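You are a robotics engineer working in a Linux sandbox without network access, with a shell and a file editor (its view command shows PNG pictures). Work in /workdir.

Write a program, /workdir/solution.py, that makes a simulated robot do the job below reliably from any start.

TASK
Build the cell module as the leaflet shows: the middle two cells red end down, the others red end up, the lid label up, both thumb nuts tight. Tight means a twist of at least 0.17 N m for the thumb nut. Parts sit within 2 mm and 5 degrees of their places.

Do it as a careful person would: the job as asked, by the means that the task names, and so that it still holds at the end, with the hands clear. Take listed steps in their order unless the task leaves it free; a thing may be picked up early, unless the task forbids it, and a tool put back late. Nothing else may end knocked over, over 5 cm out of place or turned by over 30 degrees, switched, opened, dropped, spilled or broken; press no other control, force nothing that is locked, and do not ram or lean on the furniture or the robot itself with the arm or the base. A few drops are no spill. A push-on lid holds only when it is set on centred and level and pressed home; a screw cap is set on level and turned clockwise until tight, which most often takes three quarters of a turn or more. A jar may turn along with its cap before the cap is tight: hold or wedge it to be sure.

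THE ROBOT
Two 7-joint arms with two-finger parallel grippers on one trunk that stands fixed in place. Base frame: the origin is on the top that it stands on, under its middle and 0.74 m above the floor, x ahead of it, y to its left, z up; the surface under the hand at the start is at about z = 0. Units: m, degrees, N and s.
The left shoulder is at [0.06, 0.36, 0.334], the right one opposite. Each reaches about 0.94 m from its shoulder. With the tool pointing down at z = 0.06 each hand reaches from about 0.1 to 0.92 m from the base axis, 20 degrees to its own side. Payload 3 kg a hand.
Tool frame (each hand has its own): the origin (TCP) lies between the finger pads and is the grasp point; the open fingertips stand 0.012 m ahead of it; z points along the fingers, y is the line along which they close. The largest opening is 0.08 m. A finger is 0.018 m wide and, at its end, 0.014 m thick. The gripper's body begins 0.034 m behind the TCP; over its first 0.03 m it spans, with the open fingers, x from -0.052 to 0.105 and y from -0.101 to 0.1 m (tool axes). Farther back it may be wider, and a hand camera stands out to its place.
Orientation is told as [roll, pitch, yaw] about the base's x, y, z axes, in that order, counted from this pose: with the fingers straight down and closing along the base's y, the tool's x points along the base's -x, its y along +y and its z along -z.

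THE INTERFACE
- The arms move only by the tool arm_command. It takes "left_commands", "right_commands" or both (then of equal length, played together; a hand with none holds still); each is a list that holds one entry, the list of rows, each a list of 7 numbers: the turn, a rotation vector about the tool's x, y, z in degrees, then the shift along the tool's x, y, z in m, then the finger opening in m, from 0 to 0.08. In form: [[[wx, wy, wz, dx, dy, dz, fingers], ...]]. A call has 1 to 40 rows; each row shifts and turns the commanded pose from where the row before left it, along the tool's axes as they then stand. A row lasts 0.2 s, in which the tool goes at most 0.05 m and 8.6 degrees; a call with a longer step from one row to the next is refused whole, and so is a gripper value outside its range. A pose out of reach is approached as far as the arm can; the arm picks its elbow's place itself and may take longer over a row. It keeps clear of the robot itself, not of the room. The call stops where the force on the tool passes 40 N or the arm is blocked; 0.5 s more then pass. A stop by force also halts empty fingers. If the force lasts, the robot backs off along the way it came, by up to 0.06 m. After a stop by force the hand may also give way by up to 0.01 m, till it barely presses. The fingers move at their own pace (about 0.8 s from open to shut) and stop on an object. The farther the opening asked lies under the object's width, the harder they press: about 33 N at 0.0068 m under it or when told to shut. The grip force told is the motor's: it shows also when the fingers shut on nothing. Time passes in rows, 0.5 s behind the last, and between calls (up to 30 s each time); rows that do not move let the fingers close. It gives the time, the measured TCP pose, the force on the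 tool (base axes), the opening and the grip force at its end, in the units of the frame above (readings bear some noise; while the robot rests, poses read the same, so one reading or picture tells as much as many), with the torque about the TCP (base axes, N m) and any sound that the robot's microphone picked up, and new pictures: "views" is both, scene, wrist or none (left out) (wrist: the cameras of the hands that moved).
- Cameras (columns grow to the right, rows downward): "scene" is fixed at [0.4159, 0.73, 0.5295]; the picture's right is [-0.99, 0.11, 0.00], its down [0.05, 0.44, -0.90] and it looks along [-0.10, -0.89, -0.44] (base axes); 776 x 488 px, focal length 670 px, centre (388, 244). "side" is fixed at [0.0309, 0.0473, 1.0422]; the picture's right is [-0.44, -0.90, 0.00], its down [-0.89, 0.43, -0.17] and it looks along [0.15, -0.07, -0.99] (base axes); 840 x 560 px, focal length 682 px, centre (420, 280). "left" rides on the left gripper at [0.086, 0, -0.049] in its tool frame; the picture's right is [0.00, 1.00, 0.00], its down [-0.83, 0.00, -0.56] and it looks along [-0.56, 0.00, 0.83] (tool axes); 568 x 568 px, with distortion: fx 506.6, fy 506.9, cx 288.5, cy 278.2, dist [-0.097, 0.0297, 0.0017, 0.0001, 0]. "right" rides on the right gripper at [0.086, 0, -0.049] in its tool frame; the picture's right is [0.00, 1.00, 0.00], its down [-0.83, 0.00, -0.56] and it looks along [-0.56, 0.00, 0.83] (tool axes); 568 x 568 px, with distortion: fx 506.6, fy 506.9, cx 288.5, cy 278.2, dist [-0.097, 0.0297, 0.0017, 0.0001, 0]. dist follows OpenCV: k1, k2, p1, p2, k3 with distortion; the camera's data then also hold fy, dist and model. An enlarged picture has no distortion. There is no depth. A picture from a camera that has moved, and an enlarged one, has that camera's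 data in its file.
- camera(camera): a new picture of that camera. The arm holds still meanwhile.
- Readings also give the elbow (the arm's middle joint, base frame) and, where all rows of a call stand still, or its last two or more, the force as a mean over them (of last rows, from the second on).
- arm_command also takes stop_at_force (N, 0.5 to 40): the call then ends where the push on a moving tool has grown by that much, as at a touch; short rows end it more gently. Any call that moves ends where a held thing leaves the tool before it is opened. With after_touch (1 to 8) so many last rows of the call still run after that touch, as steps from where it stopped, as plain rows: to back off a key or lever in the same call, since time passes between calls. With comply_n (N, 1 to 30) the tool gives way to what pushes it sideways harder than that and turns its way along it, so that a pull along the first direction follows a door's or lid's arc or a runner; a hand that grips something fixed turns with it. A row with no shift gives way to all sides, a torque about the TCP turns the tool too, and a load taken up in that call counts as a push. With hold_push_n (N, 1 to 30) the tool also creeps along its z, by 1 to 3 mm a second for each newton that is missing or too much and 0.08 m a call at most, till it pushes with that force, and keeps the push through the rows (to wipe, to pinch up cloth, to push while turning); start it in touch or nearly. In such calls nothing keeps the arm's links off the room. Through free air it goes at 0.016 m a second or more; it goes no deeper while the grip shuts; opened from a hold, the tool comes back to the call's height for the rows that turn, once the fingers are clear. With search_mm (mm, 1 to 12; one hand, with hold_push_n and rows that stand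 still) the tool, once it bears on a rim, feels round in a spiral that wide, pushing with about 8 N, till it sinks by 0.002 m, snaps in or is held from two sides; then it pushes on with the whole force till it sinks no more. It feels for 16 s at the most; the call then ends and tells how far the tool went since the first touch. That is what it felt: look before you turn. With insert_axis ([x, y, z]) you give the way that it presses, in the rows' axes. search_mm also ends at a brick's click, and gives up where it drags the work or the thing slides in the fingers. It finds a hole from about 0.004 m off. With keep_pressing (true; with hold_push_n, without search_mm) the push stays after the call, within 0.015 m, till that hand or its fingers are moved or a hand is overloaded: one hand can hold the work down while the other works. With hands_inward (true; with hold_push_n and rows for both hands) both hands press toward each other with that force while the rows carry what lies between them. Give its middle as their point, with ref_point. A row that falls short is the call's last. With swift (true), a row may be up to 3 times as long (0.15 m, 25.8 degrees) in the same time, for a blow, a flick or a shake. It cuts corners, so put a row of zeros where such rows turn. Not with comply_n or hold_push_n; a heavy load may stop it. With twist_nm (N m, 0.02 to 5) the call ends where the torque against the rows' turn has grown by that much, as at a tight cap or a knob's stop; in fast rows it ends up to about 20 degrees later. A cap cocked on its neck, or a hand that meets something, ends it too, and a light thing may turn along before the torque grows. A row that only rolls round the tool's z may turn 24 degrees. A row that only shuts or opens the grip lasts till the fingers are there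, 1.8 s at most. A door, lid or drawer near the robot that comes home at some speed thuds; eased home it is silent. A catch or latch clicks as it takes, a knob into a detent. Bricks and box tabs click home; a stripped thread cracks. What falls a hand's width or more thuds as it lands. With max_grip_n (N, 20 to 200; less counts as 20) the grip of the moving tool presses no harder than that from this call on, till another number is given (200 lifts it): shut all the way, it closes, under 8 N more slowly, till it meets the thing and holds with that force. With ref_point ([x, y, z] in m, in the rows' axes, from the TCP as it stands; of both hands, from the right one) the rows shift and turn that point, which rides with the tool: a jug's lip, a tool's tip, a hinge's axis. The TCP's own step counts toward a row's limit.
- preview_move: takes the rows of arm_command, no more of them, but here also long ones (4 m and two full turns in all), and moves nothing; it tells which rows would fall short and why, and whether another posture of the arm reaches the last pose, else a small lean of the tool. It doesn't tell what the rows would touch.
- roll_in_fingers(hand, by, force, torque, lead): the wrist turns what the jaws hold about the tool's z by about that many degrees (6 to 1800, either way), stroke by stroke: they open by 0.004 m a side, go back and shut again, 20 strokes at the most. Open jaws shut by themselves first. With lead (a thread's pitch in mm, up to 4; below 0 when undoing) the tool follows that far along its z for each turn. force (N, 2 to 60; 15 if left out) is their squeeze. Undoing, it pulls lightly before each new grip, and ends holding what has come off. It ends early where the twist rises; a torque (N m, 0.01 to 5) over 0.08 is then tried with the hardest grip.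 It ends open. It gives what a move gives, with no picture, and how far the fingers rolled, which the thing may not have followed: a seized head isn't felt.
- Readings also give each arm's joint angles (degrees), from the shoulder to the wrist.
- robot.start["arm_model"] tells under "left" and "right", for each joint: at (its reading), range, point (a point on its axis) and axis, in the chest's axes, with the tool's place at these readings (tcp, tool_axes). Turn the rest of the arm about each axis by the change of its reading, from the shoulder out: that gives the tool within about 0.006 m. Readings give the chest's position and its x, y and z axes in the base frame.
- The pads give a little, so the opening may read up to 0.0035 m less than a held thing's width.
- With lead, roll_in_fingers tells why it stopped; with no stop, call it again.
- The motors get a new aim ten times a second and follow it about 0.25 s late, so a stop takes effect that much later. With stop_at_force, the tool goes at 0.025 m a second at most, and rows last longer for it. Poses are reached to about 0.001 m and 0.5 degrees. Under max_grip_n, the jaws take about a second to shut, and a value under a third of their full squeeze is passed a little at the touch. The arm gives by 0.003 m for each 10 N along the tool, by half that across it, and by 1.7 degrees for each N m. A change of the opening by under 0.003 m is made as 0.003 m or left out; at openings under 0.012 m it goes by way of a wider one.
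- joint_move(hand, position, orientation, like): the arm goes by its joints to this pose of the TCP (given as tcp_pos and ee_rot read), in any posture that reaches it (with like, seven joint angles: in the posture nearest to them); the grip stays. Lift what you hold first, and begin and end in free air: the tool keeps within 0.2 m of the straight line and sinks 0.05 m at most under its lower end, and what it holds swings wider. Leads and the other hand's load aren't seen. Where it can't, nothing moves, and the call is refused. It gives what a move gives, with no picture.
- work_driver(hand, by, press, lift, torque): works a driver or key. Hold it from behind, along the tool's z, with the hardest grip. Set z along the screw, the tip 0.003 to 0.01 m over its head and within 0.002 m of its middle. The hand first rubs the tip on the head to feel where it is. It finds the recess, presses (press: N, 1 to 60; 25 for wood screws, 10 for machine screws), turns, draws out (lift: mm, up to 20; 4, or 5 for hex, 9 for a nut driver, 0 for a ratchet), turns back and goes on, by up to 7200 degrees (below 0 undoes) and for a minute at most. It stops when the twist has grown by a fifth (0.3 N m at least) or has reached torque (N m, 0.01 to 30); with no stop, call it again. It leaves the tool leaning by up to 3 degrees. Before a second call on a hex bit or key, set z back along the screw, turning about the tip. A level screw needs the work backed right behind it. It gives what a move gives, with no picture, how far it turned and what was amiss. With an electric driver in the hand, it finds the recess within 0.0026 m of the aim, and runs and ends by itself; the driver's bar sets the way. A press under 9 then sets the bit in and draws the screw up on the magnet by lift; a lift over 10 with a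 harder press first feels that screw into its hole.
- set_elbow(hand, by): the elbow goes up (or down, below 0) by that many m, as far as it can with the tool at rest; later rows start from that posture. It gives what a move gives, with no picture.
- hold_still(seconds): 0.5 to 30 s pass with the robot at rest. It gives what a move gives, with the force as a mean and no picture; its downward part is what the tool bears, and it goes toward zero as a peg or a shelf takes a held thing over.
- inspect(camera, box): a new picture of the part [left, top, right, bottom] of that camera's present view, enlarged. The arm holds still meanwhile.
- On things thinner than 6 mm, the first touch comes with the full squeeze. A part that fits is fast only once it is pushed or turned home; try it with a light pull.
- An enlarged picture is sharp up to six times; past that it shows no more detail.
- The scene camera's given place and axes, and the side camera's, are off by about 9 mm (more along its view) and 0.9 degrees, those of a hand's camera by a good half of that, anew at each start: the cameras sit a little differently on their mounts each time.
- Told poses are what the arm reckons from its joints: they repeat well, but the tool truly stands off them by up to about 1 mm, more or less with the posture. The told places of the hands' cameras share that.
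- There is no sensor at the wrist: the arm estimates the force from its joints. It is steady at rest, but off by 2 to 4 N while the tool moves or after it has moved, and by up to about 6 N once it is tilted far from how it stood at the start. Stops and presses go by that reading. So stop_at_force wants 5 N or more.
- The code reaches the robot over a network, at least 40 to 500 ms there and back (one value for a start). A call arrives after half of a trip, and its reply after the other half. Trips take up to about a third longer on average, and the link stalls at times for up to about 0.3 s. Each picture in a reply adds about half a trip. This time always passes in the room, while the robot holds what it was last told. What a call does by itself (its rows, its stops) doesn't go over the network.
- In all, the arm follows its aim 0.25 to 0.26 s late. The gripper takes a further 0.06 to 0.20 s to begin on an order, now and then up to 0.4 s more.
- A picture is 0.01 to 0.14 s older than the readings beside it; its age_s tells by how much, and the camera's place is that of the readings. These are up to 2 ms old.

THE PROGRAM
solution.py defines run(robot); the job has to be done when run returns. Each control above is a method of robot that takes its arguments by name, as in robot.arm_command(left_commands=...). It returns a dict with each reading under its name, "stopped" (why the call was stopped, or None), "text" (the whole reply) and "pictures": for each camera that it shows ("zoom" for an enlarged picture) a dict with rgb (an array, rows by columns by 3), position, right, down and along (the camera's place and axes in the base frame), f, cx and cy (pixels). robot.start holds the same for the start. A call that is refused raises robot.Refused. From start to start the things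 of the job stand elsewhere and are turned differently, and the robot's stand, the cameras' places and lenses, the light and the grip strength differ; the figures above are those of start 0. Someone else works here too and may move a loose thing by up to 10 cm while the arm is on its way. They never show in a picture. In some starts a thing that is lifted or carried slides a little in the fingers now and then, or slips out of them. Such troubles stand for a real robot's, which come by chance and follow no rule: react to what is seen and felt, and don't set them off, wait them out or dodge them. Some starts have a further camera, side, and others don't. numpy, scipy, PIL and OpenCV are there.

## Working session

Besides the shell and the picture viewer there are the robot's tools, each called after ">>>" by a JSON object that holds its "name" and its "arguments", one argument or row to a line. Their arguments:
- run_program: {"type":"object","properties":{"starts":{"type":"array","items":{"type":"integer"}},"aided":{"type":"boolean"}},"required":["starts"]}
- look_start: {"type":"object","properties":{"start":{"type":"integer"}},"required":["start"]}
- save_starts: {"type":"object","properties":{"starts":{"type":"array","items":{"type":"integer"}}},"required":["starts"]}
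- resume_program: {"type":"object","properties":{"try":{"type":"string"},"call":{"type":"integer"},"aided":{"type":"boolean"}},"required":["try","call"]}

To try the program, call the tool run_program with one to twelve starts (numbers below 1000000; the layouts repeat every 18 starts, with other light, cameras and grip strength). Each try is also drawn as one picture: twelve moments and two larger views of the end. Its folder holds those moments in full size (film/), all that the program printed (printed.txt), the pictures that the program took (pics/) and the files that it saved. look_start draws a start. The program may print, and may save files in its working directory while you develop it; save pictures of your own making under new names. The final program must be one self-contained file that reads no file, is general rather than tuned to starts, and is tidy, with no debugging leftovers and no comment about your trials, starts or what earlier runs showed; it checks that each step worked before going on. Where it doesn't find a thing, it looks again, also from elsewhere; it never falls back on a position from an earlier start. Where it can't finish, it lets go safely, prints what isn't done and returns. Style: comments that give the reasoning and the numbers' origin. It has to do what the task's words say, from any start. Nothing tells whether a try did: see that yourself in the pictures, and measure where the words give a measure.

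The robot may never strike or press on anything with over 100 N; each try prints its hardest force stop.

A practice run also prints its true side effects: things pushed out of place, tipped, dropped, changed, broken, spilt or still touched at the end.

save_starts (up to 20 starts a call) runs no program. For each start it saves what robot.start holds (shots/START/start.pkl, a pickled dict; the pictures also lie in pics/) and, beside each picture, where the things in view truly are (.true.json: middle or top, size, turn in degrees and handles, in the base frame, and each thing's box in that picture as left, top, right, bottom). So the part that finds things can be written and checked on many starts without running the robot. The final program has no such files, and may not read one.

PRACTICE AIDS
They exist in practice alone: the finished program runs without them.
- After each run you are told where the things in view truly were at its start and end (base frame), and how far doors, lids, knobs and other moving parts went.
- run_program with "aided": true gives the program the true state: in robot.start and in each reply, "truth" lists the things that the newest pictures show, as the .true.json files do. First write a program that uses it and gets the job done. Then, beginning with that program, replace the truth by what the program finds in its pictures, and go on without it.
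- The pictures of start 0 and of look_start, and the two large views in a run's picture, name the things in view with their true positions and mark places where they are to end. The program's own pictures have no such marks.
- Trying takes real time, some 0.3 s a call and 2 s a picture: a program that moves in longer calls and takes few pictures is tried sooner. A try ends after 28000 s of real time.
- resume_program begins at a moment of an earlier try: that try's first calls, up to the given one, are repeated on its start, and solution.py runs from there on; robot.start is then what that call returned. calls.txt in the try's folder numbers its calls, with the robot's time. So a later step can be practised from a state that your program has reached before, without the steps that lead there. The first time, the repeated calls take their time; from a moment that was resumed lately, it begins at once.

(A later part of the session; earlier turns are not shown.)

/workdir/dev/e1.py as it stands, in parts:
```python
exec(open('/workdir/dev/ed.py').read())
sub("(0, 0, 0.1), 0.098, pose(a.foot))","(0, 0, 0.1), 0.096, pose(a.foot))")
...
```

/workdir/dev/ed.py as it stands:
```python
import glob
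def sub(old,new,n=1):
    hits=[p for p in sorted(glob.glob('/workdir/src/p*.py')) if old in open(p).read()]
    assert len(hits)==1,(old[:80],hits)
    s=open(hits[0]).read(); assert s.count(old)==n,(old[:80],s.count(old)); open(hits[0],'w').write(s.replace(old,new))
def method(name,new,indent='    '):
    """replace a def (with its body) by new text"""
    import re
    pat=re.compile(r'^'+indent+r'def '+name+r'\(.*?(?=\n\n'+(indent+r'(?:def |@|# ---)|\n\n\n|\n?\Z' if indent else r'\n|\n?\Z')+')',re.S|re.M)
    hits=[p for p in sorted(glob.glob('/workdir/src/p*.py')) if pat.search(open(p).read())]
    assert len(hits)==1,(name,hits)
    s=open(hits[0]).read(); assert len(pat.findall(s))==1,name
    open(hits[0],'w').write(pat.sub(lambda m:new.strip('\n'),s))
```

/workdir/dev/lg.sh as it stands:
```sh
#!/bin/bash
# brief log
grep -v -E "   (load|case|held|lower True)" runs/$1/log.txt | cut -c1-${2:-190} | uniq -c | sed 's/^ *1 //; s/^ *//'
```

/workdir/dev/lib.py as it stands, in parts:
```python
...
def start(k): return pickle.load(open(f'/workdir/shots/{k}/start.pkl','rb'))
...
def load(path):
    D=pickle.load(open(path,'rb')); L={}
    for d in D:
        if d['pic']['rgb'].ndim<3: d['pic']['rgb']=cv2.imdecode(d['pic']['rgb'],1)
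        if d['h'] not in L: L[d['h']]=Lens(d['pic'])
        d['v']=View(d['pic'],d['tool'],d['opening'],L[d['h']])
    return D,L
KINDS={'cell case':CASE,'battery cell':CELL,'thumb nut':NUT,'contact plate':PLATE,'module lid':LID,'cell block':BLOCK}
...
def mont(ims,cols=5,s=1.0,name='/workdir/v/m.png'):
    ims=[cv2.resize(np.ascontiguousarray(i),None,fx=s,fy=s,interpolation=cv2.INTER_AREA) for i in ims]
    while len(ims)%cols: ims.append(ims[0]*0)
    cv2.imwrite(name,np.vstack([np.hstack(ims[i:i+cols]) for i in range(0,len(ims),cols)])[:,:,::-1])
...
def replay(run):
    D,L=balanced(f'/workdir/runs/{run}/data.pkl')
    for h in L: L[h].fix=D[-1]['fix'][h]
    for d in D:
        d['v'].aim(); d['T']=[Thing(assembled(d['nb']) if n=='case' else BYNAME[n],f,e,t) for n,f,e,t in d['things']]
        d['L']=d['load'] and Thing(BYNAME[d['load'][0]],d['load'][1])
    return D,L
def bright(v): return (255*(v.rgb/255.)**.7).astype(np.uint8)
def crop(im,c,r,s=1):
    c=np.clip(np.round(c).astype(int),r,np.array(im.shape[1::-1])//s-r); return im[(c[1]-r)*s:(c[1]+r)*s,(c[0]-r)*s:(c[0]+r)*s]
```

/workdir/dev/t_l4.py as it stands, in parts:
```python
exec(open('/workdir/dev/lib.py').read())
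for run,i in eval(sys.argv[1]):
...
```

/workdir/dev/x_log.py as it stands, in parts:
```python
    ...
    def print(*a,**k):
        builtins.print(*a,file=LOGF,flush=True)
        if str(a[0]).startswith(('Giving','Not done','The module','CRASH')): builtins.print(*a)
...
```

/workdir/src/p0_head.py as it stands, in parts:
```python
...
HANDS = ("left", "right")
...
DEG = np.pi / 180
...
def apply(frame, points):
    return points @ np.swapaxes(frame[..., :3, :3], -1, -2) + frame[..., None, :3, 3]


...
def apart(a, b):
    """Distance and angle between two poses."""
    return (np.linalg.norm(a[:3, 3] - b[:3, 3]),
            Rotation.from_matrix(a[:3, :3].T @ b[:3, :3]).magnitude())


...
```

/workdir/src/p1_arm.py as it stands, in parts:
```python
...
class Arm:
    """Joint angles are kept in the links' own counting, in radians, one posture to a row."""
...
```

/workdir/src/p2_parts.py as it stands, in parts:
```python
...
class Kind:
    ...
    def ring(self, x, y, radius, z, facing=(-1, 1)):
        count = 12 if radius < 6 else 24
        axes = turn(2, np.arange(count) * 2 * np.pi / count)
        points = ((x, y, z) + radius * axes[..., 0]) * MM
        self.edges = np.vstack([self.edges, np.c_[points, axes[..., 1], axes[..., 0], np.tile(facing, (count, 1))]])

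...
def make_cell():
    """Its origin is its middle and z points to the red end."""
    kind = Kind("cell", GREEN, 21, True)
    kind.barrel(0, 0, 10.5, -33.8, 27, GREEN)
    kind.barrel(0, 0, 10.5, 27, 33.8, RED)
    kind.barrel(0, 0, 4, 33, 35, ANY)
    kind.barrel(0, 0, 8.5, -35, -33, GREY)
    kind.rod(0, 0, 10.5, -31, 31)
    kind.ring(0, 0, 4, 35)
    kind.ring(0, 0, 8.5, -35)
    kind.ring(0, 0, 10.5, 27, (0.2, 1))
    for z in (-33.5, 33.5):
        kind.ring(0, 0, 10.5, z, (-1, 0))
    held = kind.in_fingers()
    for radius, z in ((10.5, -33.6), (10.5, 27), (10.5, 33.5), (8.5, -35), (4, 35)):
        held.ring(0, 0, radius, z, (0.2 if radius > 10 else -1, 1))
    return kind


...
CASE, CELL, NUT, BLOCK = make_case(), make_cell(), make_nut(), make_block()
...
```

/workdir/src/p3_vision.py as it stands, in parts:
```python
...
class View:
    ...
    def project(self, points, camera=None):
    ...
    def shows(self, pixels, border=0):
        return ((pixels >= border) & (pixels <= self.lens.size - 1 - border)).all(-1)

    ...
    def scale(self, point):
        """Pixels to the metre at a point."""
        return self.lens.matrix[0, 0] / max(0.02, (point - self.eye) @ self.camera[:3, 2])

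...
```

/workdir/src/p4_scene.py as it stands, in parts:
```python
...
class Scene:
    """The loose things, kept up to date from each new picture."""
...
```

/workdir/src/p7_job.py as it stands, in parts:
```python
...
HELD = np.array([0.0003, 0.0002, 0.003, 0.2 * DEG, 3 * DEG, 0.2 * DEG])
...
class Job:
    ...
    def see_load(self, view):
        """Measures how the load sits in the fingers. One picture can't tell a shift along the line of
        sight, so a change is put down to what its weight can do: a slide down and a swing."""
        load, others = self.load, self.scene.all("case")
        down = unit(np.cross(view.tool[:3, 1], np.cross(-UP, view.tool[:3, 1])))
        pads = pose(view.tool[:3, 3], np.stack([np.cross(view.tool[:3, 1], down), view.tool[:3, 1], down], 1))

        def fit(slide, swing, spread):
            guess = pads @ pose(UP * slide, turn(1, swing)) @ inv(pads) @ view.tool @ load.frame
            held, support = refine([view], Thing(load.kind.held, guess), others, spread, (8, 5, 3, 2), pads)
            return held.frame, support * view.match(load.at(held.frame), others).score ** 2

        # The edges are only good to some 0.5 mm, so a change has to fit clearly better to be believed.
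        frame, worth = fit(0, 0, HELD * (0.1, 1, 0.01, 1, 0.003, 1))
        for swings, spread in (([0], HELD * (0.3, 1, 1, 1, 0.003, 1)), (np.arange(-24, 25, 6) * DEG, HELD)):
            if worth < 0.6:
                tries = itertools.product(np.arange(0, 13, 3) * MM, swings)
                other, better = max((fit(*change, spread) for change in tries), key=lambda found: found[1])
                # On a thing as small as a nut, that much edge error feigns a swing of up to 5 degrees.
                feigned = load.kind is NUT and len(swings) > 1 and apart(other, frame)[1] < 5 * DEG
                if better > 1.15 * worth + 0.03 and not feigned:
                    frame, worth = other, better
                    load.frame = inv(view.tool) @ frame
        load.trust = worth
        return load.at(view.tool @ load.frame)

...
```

```bash
cd /workdir && cat > dev/t_l5.py <<'E'
exec(open('/workdir/dev/lib.py').read())
KN={v.name:k for k,v in KINDS.items()}
class J: pass
j=J(); j.scene=Scene({h:Arm(h,start(0)) for h in HANDS},None); E={}
for run in sys.argv[1:]:
    D,L=replay(run); j.load=None
    for i,d in enumerate(D):
        if not d['L'] or d['L'].kind is CASE: j.load=None; continue
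        if j.load or abs(d['opening']-d['L'].kind.width)>.004: continue
        j.load=d['L']; F0=j.load.frame.copy()
        j.scene.things=d['T']; r=Job.see_load(j,d['v']); F=j.load.frame; c=apply(r.frame,r.kind.corners).mean(0)
        x=min((x for x in d['truth'] if x['name']==KN[r.kind.name]),key=lambda x:np.linalg.norm(c-x['centre']),default=None)
        if not x: continue
        e=(c-x['centre'])*1e3; tl=np.arccos(min(1,abs(r.frame[2,2])))/DEG; tt=min(x['tilt'],180-x['tilt']); E.setdefault(r.kind.name,[]).append([np.hypot(*e[:2]),abs(e[2]),j.load.trust])
        dd,da=apart(F,F0)
        if np.hypot(*e[:2])>1.3 or abs(e[2])>1.5 or abs(tl-tt)>2 or dd>.001 or j.load.trust<.35:
            print(run[4:],'#%d %s lean %.0f w%.2f moved %.1f/%.0f tilt %.0f/%d err %.1f %.1f %.1f'%(i,r.kind.name,np.arcsin(d['tool'][2,0])/DEG,j.load.trust,dd*1e3,da/DEG,tl,tt,*e))
for k,v in E.items(): print(k,len(v),np.median(v,0))
E
python3 - <<'E'
exec(open('/workdir/dev/ed.py').read())
sub("held.ring(0, 0, radius, z, (0.2 if radius > 10 else -1, 1))","held.ring(0, 0, radius, z, (0 if radius > 10 else -1, 1))")
E
(python3 dev/t_l5.py 016_start{18,19,20,21,24,25} & python3 dev/t_l5.py 016_start{26,27,29,30,33,35} > /tmp/b; wait; cat /tmp/b)
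```

```text
start19 #28 cell lean 50 w0.69 moved 13.9/24 tilt 24/0 err 4.2 -13.3 2.0
start19 #46 cell lean 70 w0.93 moved 3.1/5 tilt 5/0 err -2.3 -1.3 1.9
start19 #49 plate lean 0 w0.51 moved 1.1/0 tilt 0/0 err 0.9 0.6 0.4
start19 #55 nut lean 0 w0.23 moved 0.0/0 tilt 0/0 err 0.3 0.0 -0.6
start20 #45 nut lean 0 w0.33 moved 0.6/0 tilt 0/0 err -0.2 0.0 -0.4
start20 #51 nut lean -0 w0.33 moved 0.0/0 tilt 0/0 err 0.4 -0.3 0.5
start21 #41 lid lean -0 w0.38 moved 0.6/0 tilt 0/0 err 1.0 -1.0 -0.3
start21 #57 nut lean 0 w0.25 moved 2.9/0 tilt 0/0 err 0.3 1.0 -2.7
start24 #54 cell lean 70 w0.40 moved 5.4/10 tilt 10/0 err -1.2 5.0 1.2
start24 #62 plate lean 0 w0.65 moved 0.6/0 tilt 0/0 err -0.5 -0.8 -1.6
start24 #65 lid lean 0 w0.55 moved 6.3/0 tilt 0/0 err -0.1 -0.7 -0.1
start24 #68 nut lean 30 w0.18 moved 1.6/0 tilt 0/0 err 0.6 -0.5 1.6
start24 #71 nut lean 0 w0.33 moved 0.0/0 tilt 0/0 err 0.9 -0.0 0.5
start25 #25 cell lean 0 w0.35 moved 0.4/0 tilt 1/0 err 0.3 0.2 -0.2
start25 #45 lid lean -0 w0.42 moved 1.1/1 tilt 1/0 err 0.4 -0.2 -0.0
start25 #48 nut lean 0 w0.26 moved 0.3/0 tilt 0/0 err -0.4 0.1 -0.2
start25 #56 nut lean 0 w0.29 moved 0.0/0 tilt 0/0 err 0.6 0.5 -0.3
cell 37 [0.499 0.41  0.604]
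plate 5 [0.698 0.418 0.512]
lid 5 [0.66  0.097 0.419]
nut 10 [0.56  0.414 0.308]
start26 #44 nut lean -20 w0.21 moved 0.4/0 tilt 0/0 err -0.3 0.1 -0.1
start26 #53 nut lean -0 w0.32 moved 0.6/0 tilt 0/1 err -0.3 0.2 -0.0
start27 #34 cell lean -0 w0.58 moved 0.3/0 tilt 0/0 err 0.2 -1.5 -0.7
start29 #42 lid lean 0 w0.40 moved 1.5/1 tilt 1/0 err 0.3 -0.6 0.4
start33 #51 nut lean 0 w0.26 moved 0.2/0 tilt 0/0 err 0.1 -0.2 -0.5
start35 #39 lid lean 0 w0.14 moved 0.9/0 tilt 0/0 err 0.5 -0.2 0.0
start35 #42 nut lean 0 w0.24 moved 0.0/0 tilt 0/0 err 0.1 -0.3 -0.4
start35 #50 nut lean 0 w0.30 moved 0.5/0 tilt 0/0 err -0.3 0.2 0.3
cell 35 [0.51  0.302 0.632]
plate 5 [0.678 0.509 0.571]
lid 4 [0.576 0.646 0.454]
nut 9 [0.35  0.287 0.323]
```

```bash
cd /workdir && python3 - <<'E'
exec(open('/workdir/dev/ed.py').read())
sub('''        for swings, spread in (([0], HELD * (0.3, 1, 1, 1, 0.003, 1)), (np.arange(-24, 25, 6) * DEG, HELD)):
            if worth < 0.6:
''','''        changes = [([0], HELD * (0.3, 1, 1, 1, 0.003, 1)), (np.arange(-24, 25, 6) * DEG, HELD)]
        if load.kind is CELL and abs(load.frame[0, 2]) > np.sin(35 * DEG):
            changes = [([0], HELD * (1, 1, 1, 1, 0.003, 1))]      # seen end on, a cell shows no swing
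        for swings, spread in changes:
            if worth < 0.6:
''')
E
python3 dev/t_l5.py 016_start{19,24,33} | grep cell; dev/lg.sh 016_start21 130 | sed -n '/PICK nut (2[45]/,$p' | grep -v "stopped in row" | sed 's/q\[.*\]//' | head -50
```

```text
start19 #28 cell lean 50 w0.48 moved 1.2/0 tilt 0/0 err 0.5 0.6 -0.3
start24 #54 cell lean 70 w0.19 moved 1.7/0 tilt 0/0 err 0.1 -0.4 -1.9
cell 20 [0.563 0.408 0.619]
[717|96] PICK nut (244.4,124.8,-0.0) right yaw 75 lean 0  hold (0.0,0.0,13.5) #54
right a move was stopped: stopped (right hand): the held thing left the tool; the commanded pose [60, 8, 5, -140, -1, 149, 1
nut 2: a move was stopped: stopped (right hand): the held thing left the tool; the commanded pose is now the measured one; trying 
[743|98] DROP nut tool (261.8,80.0,142.0) from (241.2,124.7,-0.0) now (259.0,92.0,7.0) t180 (287.0,-5.0,100.0) t0
[750|99] PICK nut (257.4,91.5,-0.0) right yaw -30 lean 0  hold (0.0,-0.0,13.5) #56
[783|103]   stroke 270/270 sum 0 z 114.8 Fz 1.3 Tz 0.24 -0.01
[802|109]   sits nut 2 True [19 11  8  4  2  0] #60
[802|109] TIGHTEN nut 2 case -91.4
[822|111]   stroke 270/270 sum 270 z 112.2 Fz 1.4 Tz 0.05 +0.10
[826|111]   wound slide -0.5 twist 0.00
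[830|111]   stroke 270/270 sum 540 z 112.4 Fz 0.2 Tz -0.06 +0.31
[836|111]   wound slide -0.5 twist 0.01
[840|111]   stroke 270/270 sum 810 z 112.0 Fz -0.6 Tz 0.03 -0.12
[845|111]   wound slide -1.0 twist -0.03
[849|111]   stroke 270/270 sum 1080 z 112.7 Fz 1.5 Tz 0.07 -0.10
[854|111]   wound slide -0.5 twist 0.08
[858|111]   stroke 270/270 sum 1350 z 112.3 Fz -0.7 Tz 0.13 +0.03
[863|111]   wound slide -0.6 twist -0.04
[867|111]   stroke 270/270 sum 1620 z 112.2 Fz -0.2 Tz 0.00 +0.12
[872|111]   wound slide -0.6 twist 0.04
[876|111]   stroke 190/190 sum 1890 z 112.5 Fz -0.9 Tz 0.11 -0.06
[880|111]   wound slide -0.5 twist -0.15
[883|111]   stroke 40/40 sum 2080 z 112.0 Fz 8.7 Tz -0.03 +0.11
[887|111]   wound slide 0.1 twist 0.02
[890|111]   stroke 40/40 sum 2120 z 111.9 Fz 6.8 Tz -0.05 +0.21
[893|111]   wound slide 0.4 twist 0.06
[896|111]   stroke 40/40 sum 2160 z 112.0 Fz 9.9 Tz 0.04 +0.09
[900|112]   wound slide 0.3 twist 0.01
[903|112]   stroke 40/40 sum 2200 z 111.8 Fz 9.5 Tz 0.04 -0.05
[906|112]   wound slide 0.5 twist 0.01
[909|112]   stroke 40/40 sum 2240 z 112.4 Fz 9.5 Tz 0.13 +0.02
[913|112]   wound slide 0.4 twist 0.06
[916|112]   stroke 40/40 sum 2280 z 111.3 Fz 7.8 Tz 0.18 -0.02
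[919|112]   wound slide 0.7 twist 0.05
[922|112]   stroke 40/40 sum 2320 z 111.8 Fz 8.5 Tz 0.03 +0.08
[925|112]   wound slide 0.3 twist 0.01
[928|112]   stroke 40/40 sum 2360 z 112.6 Fz 9.8 Tz 0.11 -0.01
[931|112]   wound slide 0.2 twist 0.07
[934|112]   stroke 40/40 sum 2400 z 111.8 Fz 9.4 Tz 0.10 -0.08
[938|112]   wound slide 0.4 twist -0.06
[940|112]   stroke 40/40 sum 2440 z 111.8 Fz 9.5 Tz 0.07 +0.04
[944|112]   wound slide 0.6 twist 0.09
[947|112]   stroke 40/40 sum 2480 z 111.9 Fz 7.8 Tz 0.04 -0.15
[951|112]   wound slide -0.0 twist -0.04
[953|112]   stroke 40/40 sum 2520 z 111.9 Fz 9.7 Tz 0.04 +0.10
[957|112]   wound slide 0.5 twist -0.11
[960|112]   stroke 40/40 sum 2560 z 111.7 Fz 7.7 Tz 0.02 +0.16
[964|112]   wound slide 0.6 twist 0.09
[967|112]   stroke 40/40 sum 2600 z 111.7 Fz 7.4 Tz 0.11 -0.14
[971|112]   wound slide 0.3 twist -0.05
```

```bash
cd /workdir && cat > dev/v2.py <<'E'
exec(open('/workdir/dev/lib.py').read())
D,L=replay(sys.argv[1]); ims=[]; name=sys.argv[3]
for i in eval(sys.argv[2]):
    d=D[i]; v=d['v']
    for x in d['truth']:
        if x['name']==name:
            c=np.array(x['centre']); px=v.project(c)
            if v.shows(px,5) and v.scale(c)>1500:
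                r=int(v.scale(c)*float(sys.argv[4])); im=cv2.resize(crop(bright(v),px,min(r,280)),(240,240),interpolation=cv2.INTER_CUBIC)
                cv2.putText(im,'%d t%s z%.0f'%(i,x['tilt'],c[2]*1e3),(3,16),0,.55,(0,0,255),2); ims.append(im)
mont(ims[:21],7)
E
rm -f v/m.png; python3 dev/v2.py 016_start21 "[44,45,46,47,52,53,54,55,56,57,58,59,60,61,62,len(D)-1]" "thumb nut" .025; python3 - <<'E'
import pickle
D=pickle.load(open('/workdir/runs/016_start21/data.pkl','rb')); print([x for x in D[-1]['truth'] if 'nut' in x['name']])
E
```

```text
[{'name': 'thumb nut', 'centre': [0.287, -0.105, 0.101], 'size': [0.025, 0.025, 0.013], 'yaw': 135.0, 'tilt': 180, 'foot_top_z': [0.094, 0.107]}, {'name': 'thumb nut', 'centre': [0.288, -0.007, 0.1], 'size': [0.025, 0.025, 0.013], 'yaw': 59.0, 'tilt': 0, 'foot_top_z': [0.094, 0.107]}]
```

View /workdir/v/m.png

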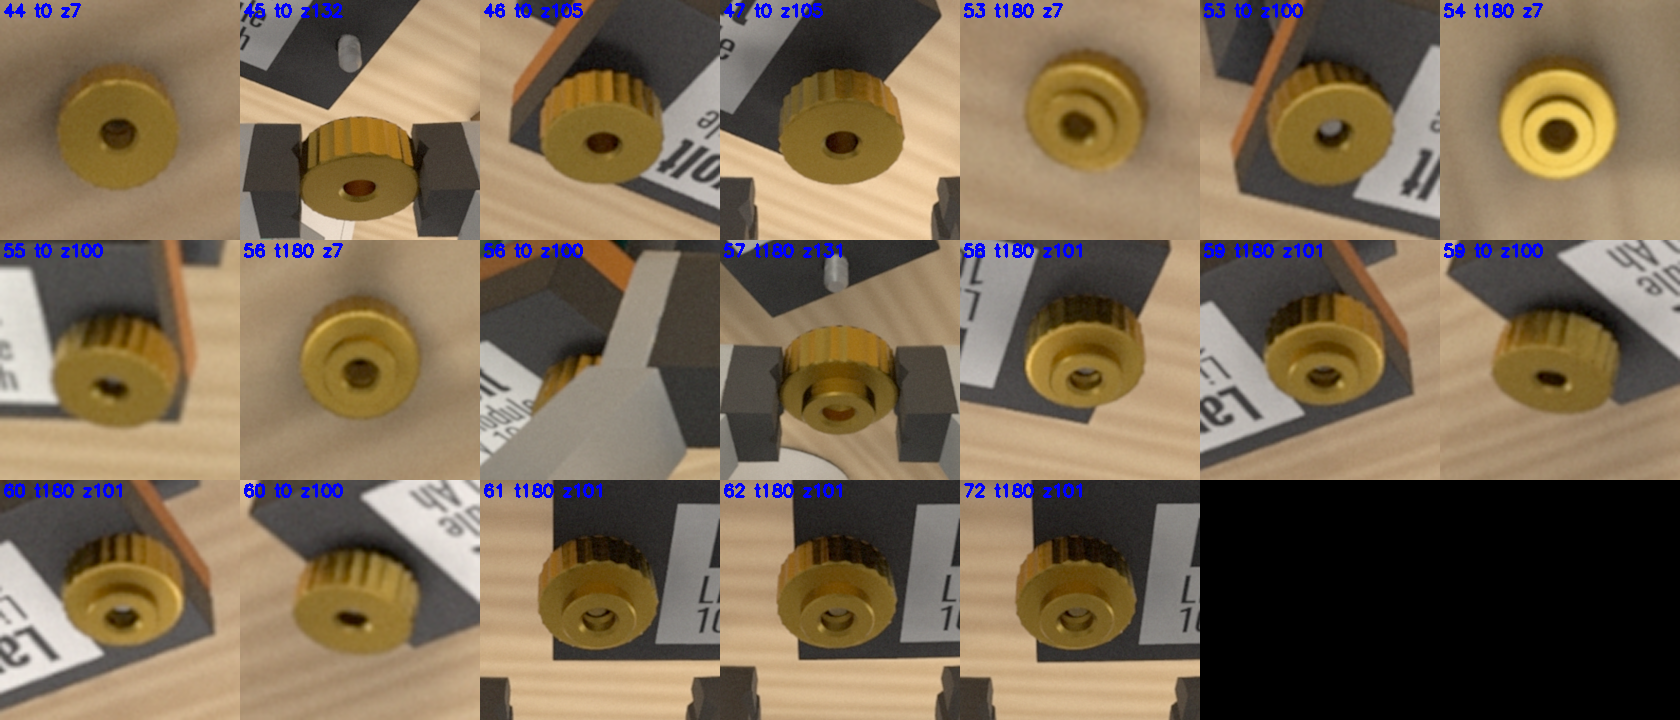

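```bash
cd /workdir && echo == 19; sed -n '/TIGHTEN nut 1/,/PICK nut (391/p' runs/016_start19/log.txt | grep -v "   case" | awk '/stroke/{printf "%s %s z%s Fz%s ", $3,$5,$7,$9; next} /wound/{print "slide",$4,"tw",$6; next} {print substr($0,1,120)}' | sed -n '7,60p'; echo == 30; sed -n '/sits cell 3/,$p' runs/016_start30/log.txt | cut -c1-170 | head -24
```

```text
== 19
270/270 1620 z111.7 Fz-0.4 slide -0.0 tw -0.03
190/190 1890 z112.8 Fz-0.6 slide -0.1 tw 0.01
40/40 2080 z112.8 Fz14.7 slide 0.1 tw 0.03
40/40 2120 z112.5 Fz14.6 slide -0.0 tw 0.01
40/40 2160 z111.6 Fz9.4 slide 0.7 tw 0.06
40/40 2200 z112.7 Fz12.6 slide -0.1 tw 0.12
40/40 2240 z112.6 Fz13.6 slide -0.1 tw 0.16
40/40 2280 z112.8 Fz14.8 slide -0.2 tw 0.13
40/40 2320 z112.1 Fz13.9 slide 0.6 tw 0.06
40/40 2360 z112.7 Fz15.0 slide -0.0 tw 0.18
40/40 2400 z112.9 Fz13.6 slide -0.5 tw 0.17
40/40 2440 z113.6 Fz21.2 slide -0.8 tw -0.02
40/40 2480 z113.0 Fz18.3 slide -0.1 tw 0.08
      ['stopped in row 2 (left hand): the force on the tool passed its limit at 40 N (the readings are from after th
40/40 2520 z113.1 Fz-0.2 slide -0.3 tw -0.02
nut 1: nut 1 is not between the fingers; trying again
[848|103] TIGHTEN nut 1 case 59.5
nut 1: the case is not where it was; trying again
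[862|108] TIGHTEN nut 1 case 11.7
40/40 2560 z108.6 Fz7.2 slide 2.9 tw 0.17
40/40 2600 z108.3 Fz5.0 slide 3.4 tw 0.16
[896|113]   sits nut 1 True [55 16 18 16 14  3] #62
[907|115] PICK nut (391.0,19.0,0.0) left yaw -15 lean 0 q[-39, 8, -6, -142, 2, 150, 13] hold (0.0,-0.0,13.5) #64
== 30
[297|67]   sits cell 3 True [62 11 17 12  8  4] #28
[297|69] PICK cellU (293.4,174.3,41.1) right yaw 165 lean 0 q[64, 17, 2, -119, -1, 136, -53] hold (0.0,0.0,28.0) #29
[314|69]   held w 0.0208 23.7
      right a move was refused: it found no way there; nothing moved [46, 12, 19, -123, -6, 105, 60] [79, 9, 9, -131, -2, 140, 79]
      right a move was refused: it found no way there; nothing moved [46, 12, 19, -123, -6, 105, 60] [79, 9, 9, -131, -2, 140, 79]
      path right 4
      right a move was refused: it found no way there; nothing moved [80, 9, 2, -130, -2, 136, 58] [79, 9, 9, -131, -2, 140, 79]
      right a move was refused: it found no way there; nothing moved [80, 9, 2, -130, -2, 136, 58] [79, 9, 9, -131, -2, 140, 79]
      right a move was refused: it found no way there; nothing moved [80, 9, 2, -130, -2, 136, 58] [79, 9, 9, -131, -2, 140, 79]
cell 4: no free way was found; trying again
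      right a move was refused: it found no way there; nothing moved [80, 9, 2, -130, -2, 136, 58] [79, 9, 9, -131, -2, 140, 49]
      right a move was refused: it found no way there; nothing moved [80, 9, 2, -130, -2, 136, 58] [79, 9, 9, -131, -2, 140, 49]
      right a move was refused: it found no way there; nothing moved [68, 12, 0, -129, -3, 139, 0] [79, 9, 9, -131, -2, 140, 49]
      right a move was refused: it found no way there; nothing moved [68, 12, 0, -129, -3, 139, 0] [79, 9, 9, -131, -2, 140, 49]
      right a move was refused: it found no way there; nothing moved [68, 12, 0, -129, -3, 139, 0] [79, 9, 9, -131, -2, 140, 49]
cell 4: no free way was found; trying again
      path right 4
      right a move was refused: it found no way there; nothing moved [69, 6, 11, -133, -37, 122, -79] [79, 9, 9, -131, -2, 140, -116]
      right a move was refused: it found no way there; nothing moved [69, 6, 11, -133, -37, 122, -79] [79, 9, 9, -131, -2, 140, -116]
      right a move was refused: it found no way there; nothing moved [72, -6, -3, -148, -1, 136, -84] [79, 9, 9, -131, -2, 140, -116]
      right a move was refused: it found no way there; nothing moved [72, -6, -3, -148, -1, 136, -84] [79, 9, 9, -131, -2, 140, -116]
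      right a move was refused: it found no way there; nothing moved [72, -6, -3, -148, -1, 136, -84] [79, 9, 9, -131, -2, 140, -116]
cell 4: no free way was found; trying again
      path right 4
```

```bash
cd /workdir && ls runs/014_start3 runs/007_start3; grep -l "twist_nm\|roll_in_fingers" dev/* bak/*.py bak/*/* runs/*/calls.txt runs/*/*.py 2>/dev/null; head -c 2500 runs/014_start3/printed.txt; grep -h -o "twist_nm[^,}]*" runs/*/calls.txt | sort | uniq -c; tail -3 runs/016_start19/calls.txt | cut -c1-200
```

```text
runs/007_start3:
calls.txt
film
film.png
pics
printed.txt
solution.py

runs/014_start3:
calls.txt
film
film.png
pics
printed.txt
solution.py
bak/src_010/p7_job.py
bak/src_012/p7_job.py
runs/004_start3/calls.txt
runs/005_start3/calls.txt
runs/006_start3/calls.txt
runs/007_start3/calls.txt
runs/004_start3/solution.py
runs/005_start3/solution.py
runs/006_start3/solution.py
runs/010_start3/solution.py
runs/011_start12/solution.py
runs/011_start13/solution.py
runs/011_start3/solution.py
runs/011_start4/solution.py
runs/011_start7/solution.py
runs/011_start9/solution.py
runs/012_start0/solution.py
runs/012_start1/solution.py
runs/012_start12/solution.py
runs/012_start15/solution.py
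runs/012_start3/solution.py
runs/012_start7/solution.py
(-90.0, -60.0)
a70 p0 z 109.2 108.8 F -0 1 T 0.05 -0.09 -0.14 (-90.0, 10.0)
a10 p0 z 108.9 108.9 F -0 -0 T -0.15 -0.18 -0.17 (-90.0, 20.0)
a10 p0 z 108.7 108.6 F 1 0 T -0.13 -0.18 -0.18 (-90.0, 30.0)
a10 p0 z 108.7 108.6 F 1 -1 T -0.07 0.10 0.04 (-90.0, 40.0)
a10 p0 z 108.9 108.9 F 1 2 T 0.05 0.10 -0.02 (-90.0, 45.0)
a10 p0 z 108.7 108.7 F -1 -0 T -0.14 -0.21 -0.24 (-91.0, 46.0)
a10 p0 z 109.1 109.1 F 3 2 T -0.23 -0.18 -0.34 (-92.0, 51.0)
a10 p0 z 108.9 108.8 F -2 0 T -0.19 -0.03 -0.17 (-99.0, 52.0)
a12 p2 z 108.5 108.5 F 3 4 T -0.13 -0.07 -0.24 (-103.0, 53.0)
a12 p2 z 108.9 108.5 F 5 4 T -0.27 -0.02 -0.14 (-103.0, 54.0)
a12 p2 z 109.1 108.8 F 5 4 T -0.16 0.04 -0.10 (-104.0, 53.0)
a12 p4 z 109.0 108.0 F 10 5 T -0.23 -0.05 -0.24 (-104.0, 53.0)
a12 p4 z 108.9 107.8 F 7 8 T -0.22 -0.16 -0.24 (-104.0, 54.0)
a12 p4 z 109.0 108.1 F 10 7 T -0.20 0.00 -0.18 (-104.0, 54.0)
a12 p6 z 108.8 107.4 F 14 10 T -0.36 -0.03 -0.25 (-104.0, 54.0)
a12 p6 z 109.4 107.8 F 13 10 T -0.14 -0.02 -0.26 (-104.0, 54.0)
a12 p6 z 108.9 107.4 F 11 10 T -0.22 -0.14 -0.23 (-104.0, 54.0)
a12 p8 z 109.0 106.8 F 19 14 T -0.18 0.00 -0.15 (-104.0, 54.0)
a12 p8 z 109.1 106.7 F 20 14 T -0.24 -0.02 -0.16 (-104.0, 54.0)
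a12 p8 z 108.9 106.8 F 19 14 T -0.15 0.00 -0.12 (-104.0, 55.0)
562 1079.5 s hold_still
563 1079.8 s camera
564 1084.8 s joint_move
```

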